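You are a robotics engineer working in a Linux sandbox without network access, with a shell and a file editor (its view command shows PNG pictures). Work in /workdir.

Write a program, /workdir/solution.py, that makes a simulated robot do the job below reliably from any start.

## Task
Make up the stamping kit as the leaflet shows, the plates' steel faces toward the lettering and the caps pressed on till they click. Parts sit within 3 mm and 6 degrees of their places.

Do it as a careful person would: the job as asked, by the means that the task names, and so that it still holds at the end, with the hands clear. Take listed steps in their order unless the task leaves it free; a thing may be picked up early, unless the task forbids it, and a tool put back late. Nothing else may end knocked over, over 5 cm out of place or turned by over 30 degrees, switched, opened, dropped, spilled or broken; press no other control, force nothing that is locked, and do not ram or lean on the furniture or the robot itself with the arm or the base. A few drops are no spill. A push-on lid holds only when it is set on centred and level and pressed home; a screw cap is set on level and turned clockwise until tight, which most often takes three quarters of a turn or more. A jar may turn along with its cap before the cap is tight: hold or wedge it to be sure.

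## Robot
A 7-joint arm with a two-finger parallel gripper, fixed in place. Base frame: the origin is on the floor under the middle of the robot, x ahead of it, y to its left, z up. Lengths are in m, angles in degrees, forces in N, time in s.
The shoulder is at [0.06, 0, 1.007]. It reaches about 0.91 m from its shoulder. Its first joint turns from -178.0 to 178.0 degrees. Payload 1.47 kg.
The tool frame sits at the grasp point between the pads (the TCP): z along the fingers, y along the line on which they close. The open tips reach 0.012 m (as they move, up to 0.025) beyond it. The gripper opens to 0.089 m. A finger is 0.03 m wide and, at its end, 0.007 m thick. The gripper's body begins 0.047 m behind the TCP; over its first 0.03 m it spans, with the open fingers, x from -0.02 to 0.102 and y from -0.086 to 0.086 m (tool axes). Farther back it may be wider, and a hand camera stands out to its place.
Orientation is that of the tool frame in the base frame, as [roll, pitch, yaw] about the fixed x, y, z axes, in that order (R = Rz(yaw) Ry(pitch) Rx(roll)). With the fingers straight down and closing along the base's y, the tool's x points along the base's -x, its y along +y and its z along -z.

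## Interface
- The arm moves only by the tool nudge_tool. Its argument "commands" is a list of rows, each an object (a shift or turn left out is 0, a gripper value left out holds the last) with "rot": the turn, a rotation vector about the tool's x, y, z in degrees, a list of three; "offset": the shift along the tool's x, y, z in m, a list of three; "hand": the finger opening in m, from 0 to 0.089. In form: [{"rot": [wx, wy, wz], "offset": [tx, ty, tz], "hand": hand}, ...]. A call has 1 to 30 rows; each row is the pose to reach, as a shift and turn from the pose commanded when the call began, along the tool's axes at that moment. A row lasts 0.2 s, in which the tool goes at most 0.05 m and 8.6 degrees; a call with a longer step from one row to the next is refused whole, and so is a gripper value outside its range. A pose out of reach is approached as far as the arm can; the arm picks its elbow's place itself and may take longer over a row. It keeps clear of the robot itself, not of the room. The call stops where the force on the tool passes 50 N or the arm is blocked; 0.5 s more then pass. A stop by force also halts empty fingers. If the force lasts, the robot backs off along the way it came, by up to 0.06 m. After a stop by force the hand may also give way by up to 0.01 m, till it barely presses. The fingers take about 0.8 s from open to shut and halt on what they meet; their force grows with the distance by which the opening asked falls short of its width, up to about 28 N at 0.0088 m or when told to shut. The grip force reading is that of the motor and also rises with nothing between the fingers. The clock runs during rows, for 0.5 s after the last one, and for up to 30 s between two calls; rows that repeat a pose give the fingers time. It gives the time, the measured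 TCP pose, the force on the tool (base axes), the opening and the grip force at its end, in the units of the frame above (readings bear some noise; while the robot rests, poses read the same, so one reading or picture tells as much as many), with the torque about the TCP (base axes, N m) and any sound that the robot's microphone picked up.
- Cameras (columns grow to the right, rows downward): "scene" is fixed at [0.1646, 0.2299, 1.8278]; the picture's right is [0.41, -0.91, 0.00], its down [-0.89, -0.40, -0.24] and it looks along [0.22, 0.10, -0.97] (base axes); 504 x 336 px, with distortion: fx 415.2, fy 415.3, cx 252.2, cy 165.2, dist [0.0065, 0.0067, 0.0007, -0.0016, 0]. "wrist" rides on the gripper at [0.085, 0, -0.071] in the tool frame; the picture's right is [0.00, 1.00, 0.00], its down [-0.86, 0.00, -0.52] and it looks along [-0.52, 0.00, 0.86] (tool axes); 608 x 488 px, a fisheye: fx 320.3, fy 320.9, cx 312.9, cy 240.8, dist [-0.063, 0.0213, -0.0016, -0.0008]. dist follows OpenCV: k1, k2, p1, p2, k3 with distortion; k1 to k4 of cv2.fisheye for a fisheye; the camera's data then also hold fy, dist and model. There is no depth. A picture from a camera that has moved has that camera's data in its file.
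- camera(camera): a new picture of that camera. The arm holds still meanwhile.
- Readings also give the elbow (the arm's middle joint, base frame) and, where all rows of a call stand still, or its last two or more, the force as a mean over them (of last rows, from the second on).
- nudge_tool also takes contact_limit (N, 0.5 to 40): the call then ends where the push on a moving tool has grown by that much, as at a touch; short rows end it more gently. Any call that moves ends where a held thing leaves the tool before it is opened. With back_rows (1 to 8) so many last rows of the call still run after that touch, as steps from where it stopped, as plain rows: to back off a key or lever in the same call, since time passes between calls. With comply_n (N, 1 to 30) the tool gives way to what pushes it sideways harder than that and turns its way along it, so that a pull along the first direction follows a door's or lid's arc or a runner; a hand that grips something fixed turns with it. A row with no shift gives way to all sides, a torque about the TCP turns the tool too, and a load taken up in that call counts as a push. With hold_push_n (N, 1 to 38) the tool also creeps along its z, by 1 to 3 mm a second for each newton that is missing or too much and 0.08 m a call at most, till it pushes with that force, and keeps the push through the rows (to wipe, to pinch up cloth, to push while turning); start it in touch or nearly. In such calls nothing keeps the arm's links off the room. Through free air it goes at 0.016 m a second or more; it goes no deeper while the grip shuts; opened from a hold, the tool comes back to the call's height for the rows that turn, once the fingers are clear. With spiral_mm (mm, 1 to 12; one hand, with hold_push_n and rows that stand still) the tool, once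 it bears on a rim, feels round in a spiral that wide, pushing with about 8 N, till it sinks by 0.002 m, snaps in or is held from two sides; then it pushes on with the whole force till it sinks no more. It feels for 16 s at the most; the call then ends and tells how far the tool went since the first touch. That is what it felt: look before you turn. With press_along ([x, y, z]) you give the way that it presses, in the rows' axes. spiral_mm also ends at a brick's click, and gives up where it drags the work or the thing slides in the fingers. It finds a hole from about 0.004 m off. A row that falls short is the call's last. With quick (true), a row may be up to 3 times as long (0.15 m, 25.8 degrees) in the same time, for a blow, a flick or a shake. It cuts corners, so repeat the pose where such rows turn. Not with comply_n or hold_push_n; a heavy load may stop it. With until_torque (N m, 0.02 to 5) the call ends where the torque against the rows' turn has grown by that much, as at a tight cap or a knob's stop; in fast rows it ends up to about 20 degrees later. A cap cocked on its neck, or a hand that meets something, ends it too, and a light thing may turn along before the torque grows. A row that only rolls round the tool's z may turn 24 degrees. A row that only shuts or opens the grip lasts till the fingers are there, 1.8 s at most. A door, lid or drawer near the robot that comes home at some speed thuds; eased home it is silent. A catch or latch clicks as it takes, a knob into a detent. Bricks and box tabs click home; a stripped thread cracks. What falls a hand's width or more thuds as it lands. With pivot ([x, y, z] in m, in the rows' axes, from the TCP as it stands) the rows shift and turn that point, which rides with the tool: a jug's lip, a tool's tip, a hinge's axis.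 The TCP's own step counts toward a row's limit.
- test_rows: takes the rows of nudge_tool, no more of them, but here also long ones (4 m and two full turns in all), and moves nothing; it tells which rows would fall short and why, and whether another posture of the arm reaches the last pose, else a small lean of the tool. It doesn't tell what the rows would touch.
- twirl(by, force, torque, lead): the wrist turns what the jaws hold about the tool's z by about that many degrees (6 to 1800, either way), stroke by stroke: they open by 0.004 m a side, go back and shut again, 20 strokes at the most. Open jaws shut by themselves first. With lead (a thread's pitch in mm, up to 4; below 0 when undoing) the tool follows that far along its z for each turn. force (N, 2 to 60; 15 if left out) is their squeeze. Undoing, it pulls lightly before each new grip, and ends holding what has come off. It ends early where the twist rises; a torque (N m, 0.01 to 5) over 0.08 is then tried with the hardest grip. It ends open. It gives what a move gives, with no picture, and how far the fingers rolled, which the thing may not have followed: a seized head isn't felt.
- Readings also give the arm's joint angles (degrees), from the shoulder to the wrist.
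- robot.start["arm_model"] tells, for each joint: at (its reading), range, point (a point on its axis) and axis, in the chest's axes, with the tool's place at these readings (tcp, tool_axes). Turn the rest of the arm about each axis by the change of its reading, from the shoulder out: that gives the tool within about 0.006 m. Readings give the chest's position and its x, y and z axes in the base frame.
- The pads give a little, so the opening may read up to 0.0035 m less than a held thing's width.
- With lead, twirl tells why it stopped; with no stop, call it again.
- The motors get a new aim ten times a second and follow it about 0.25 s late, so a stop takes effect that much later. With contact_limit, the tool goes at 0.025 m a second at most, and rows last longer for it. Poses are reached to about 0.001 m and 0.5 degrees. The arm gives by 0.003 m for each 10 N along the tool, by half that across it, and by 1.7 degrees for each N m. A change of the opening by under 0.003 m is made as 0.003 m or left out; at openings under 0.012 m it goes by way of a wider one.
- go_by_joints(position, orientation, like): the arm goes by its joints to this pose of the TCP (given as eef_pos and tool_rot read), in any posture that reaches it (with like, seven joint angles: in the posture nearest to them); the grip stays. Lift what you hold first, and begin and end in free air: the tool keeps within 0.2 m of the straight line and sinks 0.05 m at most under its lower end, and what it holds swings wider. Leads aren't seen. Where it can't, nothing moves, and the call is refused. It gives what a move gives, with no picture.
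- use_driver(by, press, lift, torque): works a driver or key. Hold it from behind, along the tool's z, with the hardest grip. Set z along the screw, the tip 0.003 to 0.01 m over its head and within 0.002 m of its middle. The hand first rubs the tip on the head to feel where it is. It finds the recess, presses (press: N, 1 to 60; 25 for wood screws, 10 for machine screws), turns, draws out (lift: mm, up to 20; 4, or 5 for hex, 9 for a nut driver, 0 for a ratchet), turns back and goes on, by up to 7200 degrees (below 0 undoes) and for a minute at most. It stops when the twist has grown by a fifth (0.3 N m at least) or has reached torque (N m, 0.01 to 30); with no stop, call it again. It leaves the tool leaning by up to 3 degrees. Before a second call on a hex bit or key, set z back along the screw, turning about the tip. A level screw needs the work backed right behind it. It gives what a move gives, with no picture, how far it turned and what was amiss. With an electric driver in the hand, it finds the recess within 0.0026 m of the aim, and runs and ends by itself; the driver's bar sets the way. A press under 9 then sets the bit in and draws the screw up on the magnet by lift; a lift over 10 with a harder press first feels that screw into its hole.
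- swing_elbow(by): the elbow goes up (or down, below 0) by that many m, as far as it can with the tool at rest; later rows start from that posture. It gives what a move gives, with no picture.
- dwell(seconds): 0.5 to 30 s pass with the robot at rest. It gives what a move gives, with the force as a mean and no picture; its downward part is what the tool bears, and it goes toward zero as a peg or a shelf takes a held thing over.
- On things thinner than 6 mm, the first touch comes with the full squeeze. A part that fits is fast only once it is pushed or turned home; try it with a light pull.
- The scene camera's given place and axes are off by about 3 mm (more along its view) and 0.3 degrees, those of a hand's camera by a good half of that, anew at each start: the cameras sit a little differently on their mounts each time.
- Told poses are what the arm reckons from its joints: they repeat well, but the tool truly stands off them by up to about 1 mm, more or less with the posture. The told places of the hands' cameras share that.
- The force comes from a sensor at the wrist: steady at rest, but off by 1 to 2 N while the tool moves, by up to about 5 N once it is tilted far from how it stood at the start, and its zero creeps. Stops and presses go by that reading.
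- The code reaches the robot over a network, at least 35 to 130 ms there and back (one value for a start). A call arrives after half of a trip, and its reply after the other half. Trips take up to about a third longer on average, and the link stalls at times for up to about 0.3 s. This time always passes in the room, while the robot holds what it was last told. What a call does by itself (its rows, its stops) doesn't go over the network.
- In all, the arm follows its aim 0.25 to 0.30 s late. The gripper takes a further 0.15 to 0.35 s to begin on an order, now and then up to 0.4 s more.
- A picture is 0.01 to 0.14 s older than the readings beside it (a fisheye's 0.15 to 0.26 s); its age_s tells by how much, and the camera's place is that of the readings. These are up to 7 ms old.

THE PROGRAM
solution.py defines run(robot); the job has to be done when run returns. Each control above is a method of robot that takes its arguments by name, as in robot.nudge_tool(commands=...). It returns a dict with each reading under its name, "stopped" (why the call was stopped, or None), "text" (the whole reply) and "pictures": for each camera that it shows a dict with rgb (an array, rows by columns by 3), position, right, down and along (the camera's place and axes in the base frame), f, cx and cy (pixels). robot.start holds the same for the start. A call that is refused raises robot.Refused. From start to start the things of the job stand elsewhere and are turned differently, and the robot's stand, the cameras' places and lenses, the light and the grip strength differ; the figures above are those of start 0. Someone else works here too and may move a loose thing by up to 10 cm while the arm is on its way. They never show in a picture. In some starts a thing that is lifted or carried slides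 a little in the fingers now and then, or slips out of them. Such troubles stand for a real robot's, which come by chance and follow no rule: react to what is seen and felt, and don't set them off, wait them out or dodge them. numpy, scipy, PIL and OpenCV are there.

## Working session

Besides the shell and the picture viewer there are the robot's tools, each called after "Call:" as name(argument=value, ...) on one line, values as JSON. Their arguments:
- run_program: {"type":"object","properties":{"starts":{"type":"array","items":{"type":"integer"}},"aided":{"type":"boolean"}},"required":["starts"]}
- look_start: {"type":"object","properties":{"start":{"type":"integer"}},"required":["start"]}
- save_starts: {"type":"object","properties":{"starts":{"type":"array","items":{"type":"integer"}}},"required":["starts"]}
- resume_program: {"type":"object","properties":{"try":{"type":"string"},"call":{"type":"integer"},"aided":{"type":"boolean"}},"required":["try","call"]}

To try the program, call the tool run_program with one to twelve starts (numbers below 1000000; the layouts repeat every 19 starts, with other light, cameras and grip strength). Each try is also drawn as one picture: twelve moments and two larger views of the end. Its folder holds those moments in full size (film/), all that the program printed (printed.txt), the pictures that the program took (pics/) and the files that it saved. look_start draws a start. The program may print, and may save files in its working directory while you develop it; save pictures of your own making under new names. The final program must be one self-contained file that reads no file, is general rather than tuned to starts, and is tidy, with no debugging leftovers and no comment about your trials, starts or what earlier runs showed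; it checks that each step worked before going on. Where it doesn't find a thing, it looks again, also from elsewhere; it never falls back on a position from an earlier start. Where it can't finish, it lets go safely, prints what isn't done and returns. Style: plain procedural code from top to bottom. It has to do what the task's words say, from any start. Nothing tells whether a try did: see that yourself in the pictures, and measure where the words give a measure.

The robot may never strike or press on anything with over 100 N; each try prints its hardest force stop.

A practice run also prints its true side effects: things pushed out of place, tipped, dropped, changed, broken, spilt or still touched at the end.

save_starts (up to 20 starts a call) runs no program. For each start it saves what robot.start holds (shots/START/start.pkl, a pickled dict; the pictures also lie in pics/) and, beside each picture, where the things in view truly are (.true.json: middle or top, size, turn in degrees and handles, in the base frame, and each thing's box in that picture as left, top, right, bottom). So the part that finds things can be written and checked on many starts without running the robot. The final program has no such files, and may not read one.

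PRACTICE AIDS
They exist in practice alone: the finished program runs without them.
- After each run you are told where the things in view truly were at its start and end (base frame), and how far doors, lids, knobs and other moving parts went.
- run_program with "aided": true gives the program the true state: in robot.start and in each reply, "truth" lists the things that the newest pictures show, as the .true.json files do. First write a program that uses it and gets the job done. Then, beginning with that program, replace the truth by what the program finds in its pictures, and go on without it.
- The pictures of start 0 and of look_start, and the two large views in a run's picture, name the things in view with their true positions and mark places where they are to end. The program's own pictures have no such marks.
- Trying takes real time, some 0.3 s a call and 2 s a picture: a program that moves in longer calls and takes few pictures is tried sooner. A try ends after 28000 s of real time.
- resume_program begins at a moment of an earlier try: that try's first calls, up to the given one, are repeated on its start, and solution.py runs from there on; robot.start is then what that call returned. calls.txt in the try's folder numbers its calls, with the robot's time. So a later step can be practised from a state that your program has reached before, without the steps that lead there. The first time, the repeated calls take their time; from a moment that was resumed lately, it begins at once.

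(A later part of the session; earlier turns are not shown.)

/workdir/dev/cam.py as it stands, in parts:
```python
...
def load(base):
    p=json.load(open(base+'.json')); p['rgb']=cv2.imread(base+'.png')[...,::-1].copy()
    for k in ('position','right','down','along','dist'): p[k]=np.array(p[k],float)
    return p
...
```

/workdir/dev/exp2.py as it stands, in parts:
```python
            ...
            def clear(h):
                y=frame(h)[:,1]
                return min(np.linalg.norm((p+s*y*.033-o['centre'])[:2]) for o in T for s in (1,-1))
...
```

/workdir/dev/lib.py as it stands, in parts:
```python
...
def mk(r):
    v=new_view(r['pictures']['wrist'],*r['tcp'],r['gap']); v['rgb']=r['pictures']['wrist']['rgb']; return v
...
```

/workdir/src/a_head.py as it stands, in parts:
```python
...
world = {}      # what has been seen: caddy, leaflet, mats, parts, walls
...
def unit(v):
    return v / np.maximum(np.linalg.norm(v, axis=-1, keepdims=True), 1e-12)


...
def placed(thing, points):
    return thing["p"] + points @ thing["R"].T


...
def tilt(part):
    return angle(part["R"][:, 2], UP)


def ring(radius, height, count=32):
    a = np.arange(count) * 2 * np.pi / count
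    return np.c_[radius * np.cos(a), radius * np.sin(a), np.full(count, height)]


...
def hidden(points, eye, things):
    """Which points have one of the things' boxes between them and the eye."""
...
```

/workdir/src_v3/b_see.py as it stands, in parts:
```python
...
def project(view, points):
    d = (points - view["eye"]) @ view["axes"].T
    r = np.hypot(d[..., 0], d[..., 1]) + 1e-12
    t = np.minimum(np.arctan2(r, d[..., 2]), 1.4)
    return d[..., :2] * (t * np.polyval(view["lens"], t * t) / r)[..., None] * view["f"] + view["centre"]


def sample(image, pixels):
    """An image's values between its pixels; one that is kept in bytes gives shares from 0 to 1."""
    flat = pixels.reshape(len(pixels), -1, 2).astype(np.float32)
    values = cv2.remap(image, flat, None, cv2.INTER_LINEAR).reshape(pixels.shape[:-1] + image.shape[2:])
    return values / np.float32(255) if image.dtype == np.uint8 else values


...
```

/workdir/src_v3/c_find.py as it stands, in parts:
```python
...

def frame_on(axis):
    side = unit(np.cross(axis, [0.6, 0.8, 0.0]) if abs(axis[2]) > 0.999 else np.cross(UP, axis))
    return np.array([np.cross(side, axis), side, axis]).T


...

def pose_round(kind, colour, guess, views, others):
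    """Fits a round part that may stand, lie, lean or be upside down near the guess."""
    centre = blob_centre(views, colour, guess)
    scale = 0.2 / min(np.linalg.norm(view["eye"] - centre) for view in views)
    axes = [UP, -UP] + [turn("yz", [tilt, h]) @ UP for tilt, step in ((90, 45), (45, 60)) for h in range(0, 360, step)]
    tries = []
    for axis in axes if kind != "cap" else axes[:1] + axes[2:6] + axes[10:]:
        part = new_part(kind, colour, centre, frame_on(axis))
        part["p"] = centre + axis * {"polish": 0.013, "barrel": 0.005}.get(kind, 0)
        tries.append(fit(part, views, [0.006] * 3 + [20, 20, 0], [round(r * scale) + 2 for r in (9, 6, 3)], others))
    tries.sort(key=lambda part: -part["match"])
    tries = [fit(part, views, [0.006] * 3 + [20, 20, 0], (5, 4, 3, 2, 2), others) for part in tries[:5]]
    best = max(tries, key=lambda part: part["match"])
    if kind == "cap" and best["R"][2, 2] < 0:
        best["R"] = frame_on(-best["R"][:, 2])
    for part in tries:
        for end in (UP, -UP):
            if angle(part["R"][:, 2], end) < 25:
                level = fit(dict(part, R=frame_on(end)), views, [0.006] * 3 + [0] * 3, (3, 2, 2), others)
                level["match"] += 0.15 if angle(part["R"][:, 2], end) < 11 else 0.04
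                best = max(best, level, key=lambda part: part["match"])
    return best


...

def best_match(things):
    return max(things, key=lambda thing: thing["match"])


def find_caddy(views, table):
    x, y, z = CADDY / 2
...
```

```bash
cd /workdir && cat dev/hooks.py && cat dev/exp_drop2.py && cat dev/build.sh dev/tr.sh && cat dev/lib.py dev/captest.py dev/why.py dev/mkcases.py && nproc && df -h /workdir | tail -1
```

```text
# ================= dev hooks (not part of the final program)
import pickle, time, traceback, sys
np.set_printoptions(suppress=True,linewidth=200,precision=1)
DEV=dict(log=[],truth=[],out=open('trace.txt','w'),t=0,ctx=[],brief=[],calls=0,pics=0,last=None)
NAMES={'silicone head':('head','rose'),'stamper cap':('cap','white'),'plain scraper':('scraper','orange'),'yellow backed plate':('plate','gold')}
def kc(t):
    n=t['name']; return NAMES.get(n) or (n.split()[-1],n.split()[0])
def say(*a): print('%6.1f'%DEV['t'],' '*len(DEV['ctx']),*a,file=DEV['out'],flush=True)
def true_of(part):
    c=[t for t in DEV['truth'] if kc(t)==(part['kind'],part['colour'])]
    t=min(c,key=lambda t:np.linalg.norm(part['p']-t['centre'])) if c else None
    return None if t and part['kind'] in ('head','cap') and np.linalg.norm(part['p']-t['centre'])>.03 else t
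def desc(part,frame=None):
    if part is None: return 'None'
    s='%s %s [%.3f %.3f %.3f] tilt %.0f m %.2f n %d'%(part['colour'],part['kind'],*part['p'],tilt(part),part.get('match',0),part.get('seen',0)); t=true_of(part)
    if t:
        e=(part['p']-t['centre'])*1e3
        s+=' | err %s true tilt %d'%(e if frame is None else e@frame,t['tilt'])
        if part['kind'] in FLAT: s+=' dyaw %.0f'%((bearing(part['R'][:,0])-t['yaw']+180)%360-180)
    return s
def keep(r):
    new=r.get('truth') or []
    if 'pictures' in r and r['pictures']: DEV['recent']=(DEV.get('recent',[])+[new])[-4:]
    names={u['name'] for u in new}; multi=('silicone head','stamper cap')
    out=list(new)+[t for t in DEV['truth'] if t['name'] not in names and t['name'] not in multi]
    for T in DEV.get('recent',[])[::-1]:
        out+=[t for t in T if t['name'] in multi and all(u['name']!=t['name'] or np.linalg.norm(np.subtract(u['centre'],t['centre']))>.02 for u in out)]
    DEV['truth']=out
class Spy:
    def __init__(s,r): s.r=r; s.start=r.start; s.Refused=r.Refused
    def __getattr__(s,n):
        def f(**k):
            DEV['calls']+=1
            try: r=getattr(s.r,n)(**k)
            except s.r.Refused as e: say('REFUSED',n,e); DEV['brief'].append('refused'); raise
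            keep(r); DEV['t']=r.get('time_s',DEV['t']); DEV['last']=r
            if n=='camera':
                DEV['pics']+=1
                DEV['log'].append(('/'.join(DEV['ctx']),dict(pictures=r['pictures'],tcp=(arm['p'],arm['R']),gap=arm['gap'],truth=list(DEV['truth']),held=arm['held'] and {k:v for k,v in arm['held'].items()},t=DEV['t'])))
            elif r['stopped'] or r.get('heard') or 'spiral_mm' in k or k.get('hold_push_n') in (4.5,9):
                extra=[l for l in r['text'].split('\n') if l.strip() and not l.startswith(('time_s','eef_pos','tool_rot','ft_','finger_','joint','elbow','chest','truth'))]
                st=(r['stopped'] or '')
                say('call',DEV['calls'],{a:b for a,b in k.items() if a not in('commands','press_along')},'z %.4f'%r['eef_pos'][2],'F',r['ft_force'],r.get('heard') or '',' '.join(extra)[:300] if 'as much as was asked' not in st else 'touch')
                if 'spiral_mm' in k: DEV['brief'].append('spiral')
                elif k.get('hold_push_n') in (4.5,9): DEV['brief'].append('push')
                if st and 'as much as was asked' not in st and 'spiral_mm' not in k: DEV['brief'].append('STOP(%s)'%st[:25])
                if r.get('heard') and r['heard']!='snap': DEV['brief'].append('HEARD(%s)'%r['heard'])
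            return r
        return f
def wrap(name,after=None,before=None,quiet=False):
    g=globals(); f=g[name]
    def w(*a,**k):
        if before: before(*a,**k)
        DEV['ctx'].append(name); t0=time.process_time()
        try: out=f(*a,**k)
        finally: DEV['ctx'].pop()
        if after: after(out,*a,**k)
        return out
    g[name]=w
def true_caddy():
    c=[t for t in DEV['truth'] if 'caddy' in t['name']]
    return c[0] if c else None
def caddy_err(frame=np.eye(3)):
    c=true_caddy(); w=world['caddy']
    return 'm %.2f'%w['match']+(' err %s dyaw %.1f'%((w['p']-c['centre'])*1e3@frame,(bearing(w['R'][:,0])-c['yaw']+180)%360-180) if c else '')
def a_survey(ok):
    say('SURVEY',ok,'mount',world['mount']*1e3,'caddy',caddy_err(),'leaflet %.2f'%world['leaflet']['match'],'mats',len(world['mats']),'heaps',len(world['heaps']),'parts',len(world['parts']),'set',len(world['set']))
    DEV['brief'].append('S%d'%(len(world['parts'])+len(world['set'])+bool(arm['held'])))
    for p in world['parts']:
        t=true_of(p)
        if (t and (np.linalg.norm(p['p']-t['centre'])>.004 or abs(tilt(p)-t['tilt'])>15)) or p['match']<.45: say('   ',desc(p))
    DEV['log'].append(('world',pickle.loads(pickle.dumps(world))))
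wrap('survey',a_survey); wrap('first_look',lambda ok:say('first look',ok,'mount',world['mount']*1e3))
wrap('examine',lambda ok,part,w:(say('examine',ok,desc(part)),ok or DEV['brief'].append('noexam')))
wrap('vanished',lambda v,part,views:v and say('vanished',desc(part)))
def lean_of(R): return 'head %.0f tilt %.0f'%(bearing(R[:,0]),angle(R[:,2],-UP))
def a_plan(o,part,k):
    say('plan %.1f'%o[0],o[1] and (lean_of(o[1][1]),'open %.3f w %.3f'%o[1][2:],o[2] is not None and np.round(o[2],3).tolist(),lean_of(o[3])))
    if o[0]==np.inf: DEV['brief'].append('NOPLAN')
    elif o[2] is not None: DEV['brief'].append('stage')
    elif part['kind'] in FLAT and (o[1][3]>.01 or tilt(part)>15): DEV['brief'].append('%s(t%.0f,c%.0f)'%('edge' if o[1][3]>.01 else 'face',tilt(part),o[0]))
wrap('plan_round',a_plan); wrap('plan_flat',a_plan)
def b_feel(): DEV['before']=arm['held']['p'].copy()
wrap('feel_foot',lambda o:arm['held'] and say('feel',(arm['held']['p']-DEV['before'])*1e3),b_feel)
wrap('pick',lambda ok,part,*a:(say('pick',ok,'gap',arm['gap'],desc(carried(),arm['R']) if arm['held'] else desc(part)),ok or DEV['brief'].append('nopick')))
wrap('travel',lambda ok,p,R,*a:ok or (say('travel failed',np.round(p,3).tolist(),lean_of(R),np.round(arm['p'],3).tolist()),DEV['brief'].append('notravel')))
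wrap('swing_to',lambda ok,*a:len(DEV['ctx'])>1 and (say('swing_to',ok),DEV['brief'].append('swing')))
def a_aim(ok,k,least):
    s=''
    if arm['held']:
        s=desc(carried(),arm['R']); c=true_caddy()
        t=true_of(carried())
        if t and np.linalg.norm(carried()['p']-t['centre'])>.0035: DEV['brief'].append('SLID%s'%((t['centre']-carried()['p'])@arm['R']*1e3).round())
        if KIT[k][0] in('head','cap'): s+=' || '+desc(world['set'][k%3],arm['R']).split('|')[-1]
    say('aim',ok,'caddy',caddy_err(arm['R']),'held',s)
wrap('take_aim',a_aim)
wrap('insert',lambda ok,*a:(say('insert',ok),ok or DEV['brief'].append('noinsert')))
wrap('put_down',lambda o,*a:say('put_down held',bool(arm['held']),desc(world['parts'][-1]) if world['parts'] else ''))
wrap('put_aside',lambda o:DEV['brief'].append('aside'))
wrap('confirm',lambda o,k,st:(say('confirm',desc(world['set'].get(k))),k in world['set'] or DEV['brief'].append('noconfirm')))
wrap('press_cap',lambda o,k:(say('press',arm['clicked']),arm['clicked'] or DEV['brief'].append('NOCLICK')))
wrap('look_closely'); wrap('inspect',lambda o:(say('inspect',len(world['set'])),len(world['set'])==17 or DEV['brief'].append('REDO')))
wrap('drift',lambda o,*a:say('drift',o if o is None else o*1e3))
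wrap('do_step',lambda ok,k:ok or DEV['brief'].append('FAILED'),lambda k:(say('=== step',k,KIT[k][:2],'call',DEV['calls']),DEV['brief'].append('|%d'%k)))
def verdict():
    c=true_caddy()
    if not c: return
    F=turn('z',c['yaw']); bad=[]; worst=0
    for k,(kind,colour,x,y) in enumerate(KIT):
        s=new_part(kind,colour,np.array(c['centre'])+F@[x,y,CADDY[2]/2-DEPTH],F); s['p'][2]+=SEATING[kind][0]+s['size'][2]/2
        t=true_of(s)
        if ONLY and k not in ONLY: continue
        if not t: (kind in('head','cap') or bad.append('%d?'%k)); continue
        e=(t['centre']-s['p'])@F*1e3; dy=(t['yaw']-c['yaw']+180)%360-180 if kind in FLAT else 0
        say('final',k,kind,e,t['tilt'],dy); worst=max(worst,np.linalg.norm(e))
        if np.linalg.norm(e)>2.8 or t['tilt']>5 or abs(dy)>5: bad.append('%d:%s/%d/%d'%(k,e,t['tilt'],dy))
    print('VERDICT','ok' if not bad else bad[:4],'worst %.1f'%worst)
ONLY=None
if ONLY:
    real_step=do_step
    def do_step(k): return real_step(k) if k in ONLY else True
real_run=run
def run(robot):
    keep(robot.start); t0=time.process_time(); t1=time.time()
    try: real_run(Spy(robot))
    except Exception:
        traceback.print_exc(file=DEV['out']); "SystemError" in traceback.format_exc() or print(traceback.format_exc()[-600:])
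    b=' '.join(DEV['brief']); import re; b=re.sub(r'(\|\d+ )+(?=\|)','',b)
    say(b); print(b.replace('push push','pp').replace('push','p').replace('stopped in row ','')); verdict(); print('cpu %.0f real %.0f sim %.0f calls %d pics %d'%(time.process_time()-t0,time.time()-t1,DEV['t'],DEV['calls'],DEV['pics']))
    pickle.dump(DEV['log'],open('log.pkl','wb')); DEV['out'].close()

# ---- experiment: whole job, with parts let fall on their way
RNG=np.random.default_rng(int(time.time()*1e3)%100000)
DROP=dict(left=None)
real_step=do_step
def do_step(k):
    p=PFLAT if k>12 else PROUND
    DROP['left']=(int(RNG.integers(4,14)) if RNG.random()<.7 else int(RNG.integers(14,26))) if RNG.random()<p and k not in DROP else None
    DROP[k]=1
    return real_step(k)
real_nudge=nudge
def nudge(rows,**o):
    if DROP['left'] is not None and arm['held'] and not o and rows[-1]:
        n=DROP['left']
        if len(rows)<n: DROP['left']-=len(rows)
        else:
            DROP['left']=None; w=arm['width']; n=max(n-2,1)
            real_nudge(rows[:n-1]+[dict(r,hand=min(w+.008,.089)) for r in (rows+rows[-1:]*3)[n-1:n+2]]); say('DROPPED',arm['p']*1e3); DEV['brief'].append('DROP')
            real_nudge([{}]*3); real_nudge([{'hand':0.0}]); real_nudge([{}]*5); arm['stopped']='dropped'
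            return
    real_nudge(rows,**o)
PFLAT,PROUND=.6,.1
#!/bin/bash
cd /workdir
if [ "$1" = final ]; then cat src/*.py > solution.py; else cat src/*.py dev/hooks.py > solution.py; fi
python3 -m py_compile solution.py && wc -l solution.py
#!/bin/bash
# tr.sh run_glob awk_range
cut -c1-${W:-175} /workdir/runs/$1/trace.txt | sed -E 's/ +/ /g; s/0\.0419+6?/0.042/; s/mean force: \[[^]]*\]//; s/the tool went since the first touch/went/; s/true tilt/tt/g' | awk "$2"
import sys,glob,pickle,time; sys.path.insert(0,'/workdir/dev')
from mont import mont
exec(compile(''.join(open(f).read() for f in sorted(glob.glob('/workdir/src/*.py'))),'prog','exec'))
np.set_printoptions(suppress=True,linewidth=200,precision=2)
def logs(pat='00[78]_*',only=None):
    for d in sorted(glob.glob('/workdir/runs/'+pat),key=lambda d:int(d.split('start')[1])):
        s=int(d.split('start')[1])
        if only and s not in only: continue
        L=pickle.load(open(d+'/log.pkl','rb')); world.clear()
        r=L[0][1]; world['mount'],m=calibrate(mk(r)); yield s,L[:-2],L[-2][1]
def mk(r):
    v=new_view(r['pictures']['wrist'],*r['tcp'],r['gap']); v['rgb']=r['pictures']['wrist']['rgb']; return v
PAL={'table':(200,160,100),'mat':(170,150,220),'caddy':(110,60,30),'black':(0,0,0),'grey':(120,120,120),'white':(255,255,255),'rose':(255,170,170),'pink':(255,0,160),'teal':(0,200,200),'purple':(120,0,200),'red':(255,0,0),'green':(0,200,0),'gold':(255,255,0),'blue':(0,0,255),'orange':(255,120,0)}
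def labels(v):
    im=sum(v['is'][k][...,None]/255*np.array(c) for k,c in PAL.items())
    return np.clip(im*(.5+.5/255*v['free'][...,None]),0,255).astype(np.uint8)[...,::-1].copy()
def draw(v,things,centre=None,half=60,z=3,base=None):
    im=v['rgb'][...,::-1] if base is None else base
    c=project(v,centre).round() if centre is not None else None
    if c is None: o=np.zeros(2); im=cv2.resize(im,None,fx=z,fy=z,interpolation=cv2.INTER_CUBIC)
    else:
        o=c-half; im=cv2.warpAffine(im,np.float32([[z,0,(-o[0]+.5)*z-.5],[0,z,(-o[1]+.5)*z-.5]]),(2*half*z,2*half*z),flags=cv2.INTER_CUBIC)
    for t in things:
        if 'sections' not in t and 'edges' not in t: t=dict(t,sections=[(corners(t['size']),'x')])
        for P,_,_ in outline(v,t):
            for u in (project(v,P)-o+.5)*z-.5: cv2.circle(im,(int(round(u[0])),int(round(u[1]))),1,(0,255,0),-1)
    return im
NAMES={'silicone head':('head','rose'),'stamper cap':('cap','white'),'plain scraper':('scraper','orange'),'yellow backed plate':('plate','gold')}
def kc(t):
    n=t['name']; return NAMES.get(n) or (n.split()[-1],n.split()[0])
def truepart(t): return new_part(*kc(t),t['centre'],turn('z',t['yaw']))
def runlogs(pat,only=None):
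    """new-style logs: yields start, entries"""
    for d in sorted(glob.glob('/workdir/runs/'+pat),key=lambda d:int(d.split('start')[1])):
        s=int(d.split('start')[1])
        if only and s not in only: continue
        L=pickle.load(open(d+'/log.pkl','rb')); world.clear(); arm.clear()
        st=pickle.load(open('/workdir/shots/%d/start.pkl'%(s%19),'rb')); read_arm_model(st); arm.update(held=None,gap=WIDE)
        world.update(table=0.74, set={}, parts=[], rack=[], mats=[], heaps=[], doubts=[], shunned=[], surveys=0)
        yield s,L
def tcaddy(r): return [t for t in r['truth'] if 'caddy' in t['name']][0]
def true_near(T,part):
    c=[t for t in T if kc(t)==(part['kind'],part['colour'])]
    return min(c,key=lambda t:np.linalg.norm(part['p']-t['centre'])) if c else None
exec(open('/workdir/dev/lib.py').read())
ims=[]
for name,(t,W,R) in pickle.load(open('/workdir/dev/caps.pkl','rb')).items():
    world.clear(); world.update(W); V=[mk(r) for r in R]
    part=pose_round('cap','white',np.array(t['centre']),V,[]); o=''
    for v in V:
        for sg in (1,-1):
            c=placed(part,UP*.014*sg); face=unit(v['eye']-c)@part['R'][:,2]*sg
            if face<.2: continue
            g=[sample(v['image'],project(v,placed(part,ring(r,.014*sg))))[:,0] for r in (.003,.008,.012,.0145,.0168)]
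            inner=np.concatenate(g[:4]); o+=' | %+d f%.2f rim %3.0f in %.2f sd %.3f'%(sg,face,np.median(g[4]),inner.mean()/np.median(g[4]),inner.std()/inner.mean())
    print(name[9:],t['tilt'],'%.0f'%tilt(part),o)
    if t['tilt']>5 or name.endswith('#1'):
        im=draw(V[0],[],part['p'],45,1); cv2.putText(im,'%s %d'%(name[9:],t['tilt']),(0,10),0,.4,(0,255,0),1); ims.append(im)
ims+=[ims[0]*0]*(-len(ims)%14); cv2.imwrite('/tmp/a.png',np.vstack([np.hstack(ims[i:i+14]) for i in range(0,len(ims),14)]))
exec(open('/workdir/dev/lib.py').read())
import re
for name,(s,nm,W) in pickle.load(open('/workdir/dev/cases.pkl','rb')).items():
    if not re.search(sys.argv[1],name): continue
    world.clear(); arm.clear(); read_arm_model(pickle.load(open('/workdir/shots/%d/start.pkl'%(s%19),'rb'))); arm.update(held=None,gap=WIDE); world.update(W)
    part=[p for p in world['parts'] if name_of(p)==nm][0]; k=[i for i,x in enumerate(KIT) if x[:2]==nm][0]
    print(name,nm,'tilt %.0f'%tilt(part),'z',part['p'][2]-world['table'],'plan %.1f'%plan_flat(part,k)[0])
    things=solids(part); names=['table','wall','mat','mat']+[t.get('colour','')+t.get('kind','') or 'rack' if t is not world['caddy'] else 'caddy' for t in things]
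    for width,frames,offsets,cost in holds(part):
        R=part['R']@frames; ok=R[:,2,2]<-0.2; R=R[ok]; P=placed(part,offsets[ok])
        if not len(P): print('  w',width,'none steep'); continue
        st=postures(P,R)[1]; G=np.min([clearances(P-b*R[:,:,2],R,hand_points(width+.009),things) for b in (0,.02,.045)],0)
        m=np.where(st<np.inf,G.min(1),-1); o=np.argsort(-m)[:4]
        print('  w',width,len(P),'reach',(st<np.inf).sum(),'free',(m>.0005).sum(),[('%.1f'%(m[i]*1e3),names[G[i].argmin()],'%.0f'%angle(R[i,:,2],-UP)) for i in o])
    ways=list(holds(part)); widths=np.concatenate([np.full(len(w[1]),w[0]) for w in ways]); frames,offsets,worry=(np.concatenate([w[n] for w in ways]) for n in (1,2,3))
    def costs(thing):
        cost,R=np.full(len(widths),np.inf),thing['R']@frames
        for width,*_ in ways:
            some=(widths==width)&(R[:,2,2]<-.3); cost[some]=judge(placed(thing,offsets[some]),R[some],width+.009,solids(part),.0005)
        return cost
    mat=world['mats'][1]; lying=turn("x", 90 * np.sign(part["R"][2, 1] + 1e-9))
    ends=[('take',part)]+[('seat%d'%i,seat_of(k,f)) for i,f in enumerate(FLIPS[:1 if nm[0]=='plate' else 4])]+[('end%d'%i,seat_of(k,turn('y',90)@f)) for i,f in enumerate(FLIPS)]+[('mat%d'%y,dict(part,p=mat['p']+UP*(MAT+part['size'][1])/2,R=turn('z',y)@lying)) for y in range(0,360,90)]
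    C=np.array([costs(e)<np.inf for _,e in ends]); print('   ',[e[0] for e in ends]); print((C[:,None]&C[None]).sum(2))
    def blockers(thing,sel):
        R=thing['R']@frames[sel]; P=placed(thing,offsets[sel]); ok=R[:,2,2]<-.3; R=R[ok]; P=P[ok]; w=widths[sel][0]
        if not len(P): return 'none steep'
        st=postures(P,R)[1]; G=np.min([clearances(P-b*R[:,:,2],R,hand_points(w+.009),things) for b in (0,.02,.045)],0); m=G.min(1)
        o=np.argsort(-m)[:4]
        return len(P),'reach',int((st<np.inf).sum()),'free',int((m>.0005).sum()),[('%.1f'%(m[i]*1e3),names[G[i].argmin()],'%.0f'%angle(R[i,:,2],-UP),bool(st[i]<np.inf)) for i in o]
    for nme,e in ends:
        if nme.startswith('end'): print('   ',nme,blockers(e,widths>.01))
    if nm[0]=='scraper': print('   seat with end-holds',blockers(ends[1][1],(widths<.01)&C[5:9].any(0)))
# saves, for runs with a dropped flat, the world after each examine that follows a survey and shows a fallen flat
exec(open('/workdir/dev/lib.py').read())
import os
out=pickle.load(open('/workdir/dev/cases.pkl','rb')) if os.path.exists('/workdir/dev/cases.pkl') else {}
ims=[]
for d in sorted(glob.glob('/workdir/runs/'+sys.argv[1])):
    s=int(d.split('start')[1]); L=pickle.load(open(d+'/log.pkl','rb')); n=0; done=[]
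    for i,(c,r) in enumerate(L):
        if c!='world': continue
        n+=1; R=[]
        for c2,r2 in L[i+1:]:
            if c2=='world' or 'examine' not in c2 or len(R)==3: break
            R.append(r2)
        if len(R)<3: continue
        world.clear(); arm.clear(); read_arm_model(pickle.load(open('/workdir/shots/%d/start.pkl'%(s%19),'rb'))); arm.update(held=None,gap=WIDE)
        world.update(r); world['doubts']=[]; T=R[-1]['truth']
        axis=lambda q:(q['pictures']['wrist']['position'],q['pictures']['wrist']['along'])
        for t in T:
            off=max(np.linalg.norm(np.cross(np.subtract(t['centre'],axis(q)[0]),axis(q)[1])) for q in R)
            if kc(t)[0] not in FLAT or t['tilt']<12 or off>.03 or any(np.linalg.norm(np.subtract(t['centre'],x))<.015 for x in done): continue
            part=[p for p in world['parts'] if name_of(p)==kc(t)]
            if not part: continue
            done.append(t['centre']); part=part[0]; V=[mk(q) for q in R]
            for _ in range(2): part.update(pose_of(part,V))
            for other in near_parts(part,.1):
                f=pose_of(other,V)
                if f['match']>.5: other.update(f)
            world['parts']=[p for p in world['parts'] if p['kind'] in FLAT]
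            for k in range(13): world['set'].setdefault(k,seat_of(k))
            name=d.split('/')[-1]+'#%d'%n
            print(name,name_of(part),'err',(part['p']-t['centre'])*1e3,'%.0f'%tilt(part),t['tilt'],'%.2f'%part['match'])
            out[name]=(s,name_of(part),pickle.loads(pickle.dumps(world)))
            im=R[0]['pictures']['wrist']['rgb'][40:380,100:520,::-1].copy(); cv2.putText(im,name[9:],(5,22),0,.7,(0,255,0),2); ims.append(cv2.resize(im,None,fx=.8,fy=.8))
    del L
pickle.dump(out,open('/workdir/dev/cases.pkl','wb'))
ims+=[ims[0]*0]*(-len(ims)%4); cv2.imwrite('/tmp/a.png',np.vstack([np.hstack(ims[i:i+4]) for i in range(0,len(ims),4)]))
2
/dev/vda        252G   13G   69G  16% /
```

```bash
cd /workdir && ls runs | sed 's/_.*//' | uniq -c | tr '\n' ' '; for f in runs/01[3-9]_*/trace.txt runs/02*/trace.txt; do awk -v f=$f '/=== step/{k=$4} / pick True/{n=0} / aim True/{n++} / insert /{ if(n>1) print f,k,n,$3}' $f; done | sed 's#runs/##; s#/trace.txt##' | sort | uniq -c | head -60; grep -h "aim False" runs/01[3-9]_*/trace.txt runs/02*/trace.txt | cut -c1-150 | sed -E 's/ +/ /g' | head -20
```

```text
      1 002       1 003       1 004       2 005       1 006       2 007      12 008       1 009       8 010       2 011       6 012       6 013       2 014      12 015       6 018       3 019       6 020       6 021       2 022       6 023       1 013_start79 14 3 False
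      1 015_start77 0 2 True
      1 015_start77 16 2 True
      1 015_start77 7 2 True
      1 015_start82 16 3 True
      1 015_start91 10 2 True
      1 015_start93 0 2 True
      1 018_start12 14 12 False
      1 020_start107 16 2 True
      1 021_start112 14 4 True
      1 023_start114 6 2 True
     18 023_start114 8 12 False
     19 023_start115 8 12 False
      1 023_start117 16 2 True
     19 023_start119 8 12 False
1343.1 aim False caddy m 0.45 err [ 0.3 -0.9 -0.3] dyaw 0.3 held red plate [0.481 -0.066 0.835] tilt 0 m 0.79 n 191 | err [ 1. -0. -1.1] true til
4380.2 aim False caddy m 0.64 err [-0.1 0.4 -0.3] dyaw -0.4 held gold plate [0.405 0.259 0.861] tilt 90 m 0.74 n 297 | err [ 4.2 -0.1 -6.3] true t
3853.1 aim False caddy m 0.60 err [ 0. -0.4 -0.6] dyaw -0.0 held red plate [0.459 -0.258 0.861] tilt 90 m 0.72 n 312 | err [-0.3 -0.2 -1.2] true t
3970.6 aim False caddy m 0.65 err [ 0. -0.6 -0.6] dyaw -0.0 held red plate [0.458 -0.257 0.860] tilt 90 m 0.72 n 312 | err [ 0.8 0.2 -3.2] true t
4087.2 aim False caddy m 0.64 err [ 0.1 -0.5 -0.6] dyaw -0.1 held red plate [0.457 -0.257 0.861] tilt 90 m 0.72 n 312 | err [-0.1 0.5 -2.1] true t
4204.3 aim False caddy m 0.64 err [ 0. -0.5 -0.6] dyaw -0.1 held red plate [0.458 -0.257 0.860] tilt 90 m 0.72 n 312 | err [ 0.1 -0. -3.4] true t
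4319.4 aim False caddy m 0.65 err [ 0. -0.5 -0.5] dyaw -0.0 held red plate [0.459 -0.257 0.861] tilt 90 m 0.72 n 312 | err [ 0.3 -0.5 -2.9] true t
4605.3 aim False caddy m 0.63 err [ 0.1 -0.4 -0.6] dyaw -0.0 held red plate [0.458 -0.257 0.861] tilt 90 m 0.74 n 312 | err [-0.2 0.6 -1.6] true t
4727.3 aim False caddy m 0.67 err [ 0. -0.6 -0.6] dyaw -0.0 held red plate [0.459 -0.257 0.861] tilt 90 m 0.74 n 312 | err [ 0.9 -0.2 -4.3] true t
4844.6 aim False caddy m 0.65 err [ 0.1 -0.4 -0.7] dyaw -0.1 held red plate [0.459 -0.257 0.861] tilt 90 m 0.74 n 312 | err [ 5.7 -0.1 -12.5] tru
5128.1 aim False caddy m 0.61 err [ 0.2 -0.5 -0.6] dyaw -0.1 held red plate [0.458 -0.257 0.861] tilt 90 m 0.76 n 312 | err [-0.3 0.1 -1.6] true t
8304.7 aim False caddy m 0.53 err [ 0.2 0.3 -1.1] dyaw 0.1 held red plate [0.458 -0.257 0.861] tilt 90 m 0.79 n 308 | err [ 0.6 0.2 -1.7] true ti
```

```bash
cd /workdir && cp -r src src_v4 && python3 - <<'E'
import re
def sub(f,a,b,n=1):
    s=open(f).read(); assert s.count(a)==n,(f,a,s.count(a)); open(f,'w').write(s.replace(a,b))
f='src/c_find.py'
sub(f,'''def pose_round(kind, colour, guess, views, others):
''','''def is_inverted(cap, views, others):
    """Whether the views show a cap's mouth, dark inside a bright rim, at the end that is taken for its top."""
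    votes = 0.0
    for view in views:
        facing = unit(view["eye"] - cap["p"]) @ cap["R"][:, 2]
        rings = placed(cap, np.array([ring(r, np.sign(facing) * cap["size"][2] / 2) for r in (0.003, 0.008, 0.012, 0.0145, 0.0168)]))
        pixels = project(view, rings)
        if abs(facing) > 0.27 and sample(view["free"], pixels).min() > 0.99 and not hidden(rings[2], view["eye"], others).any():
            inside, rim = np.split(sample(view["image"], pixels)[..., 0] + 1, [4])
            votes += facing * (0.6 - inside.mean() / np.median(rim) + 1.5 * inside.std() / inside.mean())
    return votes > 0


def pose_round(kind, colour, guess, views, others):
''')
sub(f,'''    if kind == "cap" and best["R"][2, 2] < 0:
        best["R"] = frame_on(-best["R"][:, 2])
    for part in tries:''','''    for part in tries:''')
sub(f,'''                best = max(best, level, key=lambda part: part["match"])
    return best
''','''                best = best_match([best, level])
    if kind == "cap":
        best["R"] = frame_on(np.copysign(1, best["R"][2, 2]) * best["R"][:, 2])
        best["R"] = frame_on(-best["R"][:, 2]) if is_inverted(best, views, others) else best["R"]
    return best
''')
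sub(f,'''    best = max(tries, key=lambda part: part["match"])
''','''    best = best_match(tries)
''')
sub(f,'''def best_match(things):
    return max(things, key=lambda thing: thing["match"])


''','')
sub(f,'''def frame_on(axis):''','''def best_match(things):
    return max(things, key=lambda thing: thing["match"])


def frame_on(axis):''')
E
cat > dev/captest2.py <<'E'
exec(open('/workdir/dev/lib.py').read())
bad=n=0
for name,(t,W,R) in pickle.load(open('/workdir/dev/caps.pkl','rb')).items():
    world.clear(); world.update(W); V=[mk(r) for r in R]
    part=pose_round('cap','white',np.array(t['centre']),V,[]); n+=1
    if abs(tilt(part)-t['tilt'])>10 or t['tilt']>5: print(name[9:],t['tilt'],'%.0f'%tilt(part),'%.2f'%part['match'],end=' | ')
print(n)
E
python3 dev/captest2.py; cat dev/reg.py | head -40
```

```text
80#1 24 23 0.70 | 95#3 18 17 0.73 | 114#1 18 16 0.67 | 114#2 90 90 0.74 | 114#3 180 180 0.76 | 114#4 180 180 0.76 | 114#5 180 180 0.78 | 114#6 180 180 0.77 | 114#7 180 180 0.78 | 115#4 90 90 0.86 | 115#5 180 180 0.83 | 115#6 180 180 0.67 | 115#7 180 180 0.68 | 118#1 24 23 0.72 | 45
import os; os.environ['OMP_NUM_THREADS']=os.environ['OPENBLAS_NUM_THREADS']='1'
exec(open('/workdir/dev/survtest.py').read().split("if __name__")[0])
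cv2.setNumThreads(1)
import re,multiprocessing as mp
def alltruth(rs):
    out=[]
    for r in rs[::-1]:
        for t in r['truth']:
            if kc(t)[0] in SEATING and all(kc(u)!=kc(t) or (kc(t)[0] in('head','cap') and np.linalg.norm(np.subtract(u['centre'],t['centre']))>.02) for u in out): out.append(t)
    return out
def one(a):
    name,far,near,T,W=a
    setup(name,far,W); world['mount']=np.zeros(6); world['shunned']=[]; t0=time.process_time()
    if name.endswith('#0'):
        world['gain']=W['gain']
        V=[mk(r) for r in far]; calibrate(V[:1],(12,8,5,3,2,2)); [remount(v) for v in V]
        ok=read_fixtures(V,.75) or read_fixtures(V,.74); find_mats(V); N=[mk(r) for r in near]; blank_leaflet(N); calibrate(V+N[:3],(4,3,2,2),world['caddy']); world['table']=world['caddy']['p'][2]-.015
    else:
        if len(W['mount'])!=6: return None
        world.update(W); world['parts']=[]; world['surveys']=2; world['rack']=[]
        V=[mk(r) for r in far]; ok=read_fixtures(V,world['table']); find_mats(V); N=[mk(r) for r in near]; blank_leaflet(N)
    read_parts(V+N[:3])
    if len(known_parts())<17 and len(N)>3: read_parts(V+N)
    T=alltruth(far+near); bad=[]; errs=[]
    for p in world['parts']:
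        t=true_near(T,p); e=np.linalg.norm(p['p']-t['centre'])*1e3 if t else 99
        if e>30 and p['kind']=='cap' and credit(p)>.6: continue
        if e>9: bad.append('%s %s %.0fmm c%.2f'%(p['colour'],p['kind'],e,credit(p)))
        else: errs.append(e)
    mats=' '.join('[%.2f %.2f m%.1f]'%(*m['p'][:2],m['match']) for m in world['mats'])
    return '%s ok%d n%d cad%.2f lf%.2f %s h%d mean%.1f mincred %.2f %s'%(name[4:],ok,len(known_parts()),world['caddy']['match'],world['leaflet']['match'],mats,len(world['heaps']),np.mean(errs),min(credit(p) for p in world['parts']),bad)
jobs=[a for a in surveys() if re.search(sys.argv[1],a[0]) and '#' in a[0]]
with mp.Pool(int(os.environ.get('J',2))) as P:
    for o in P.imap(one,jobs):
        if o: print(o,flush=True)
```

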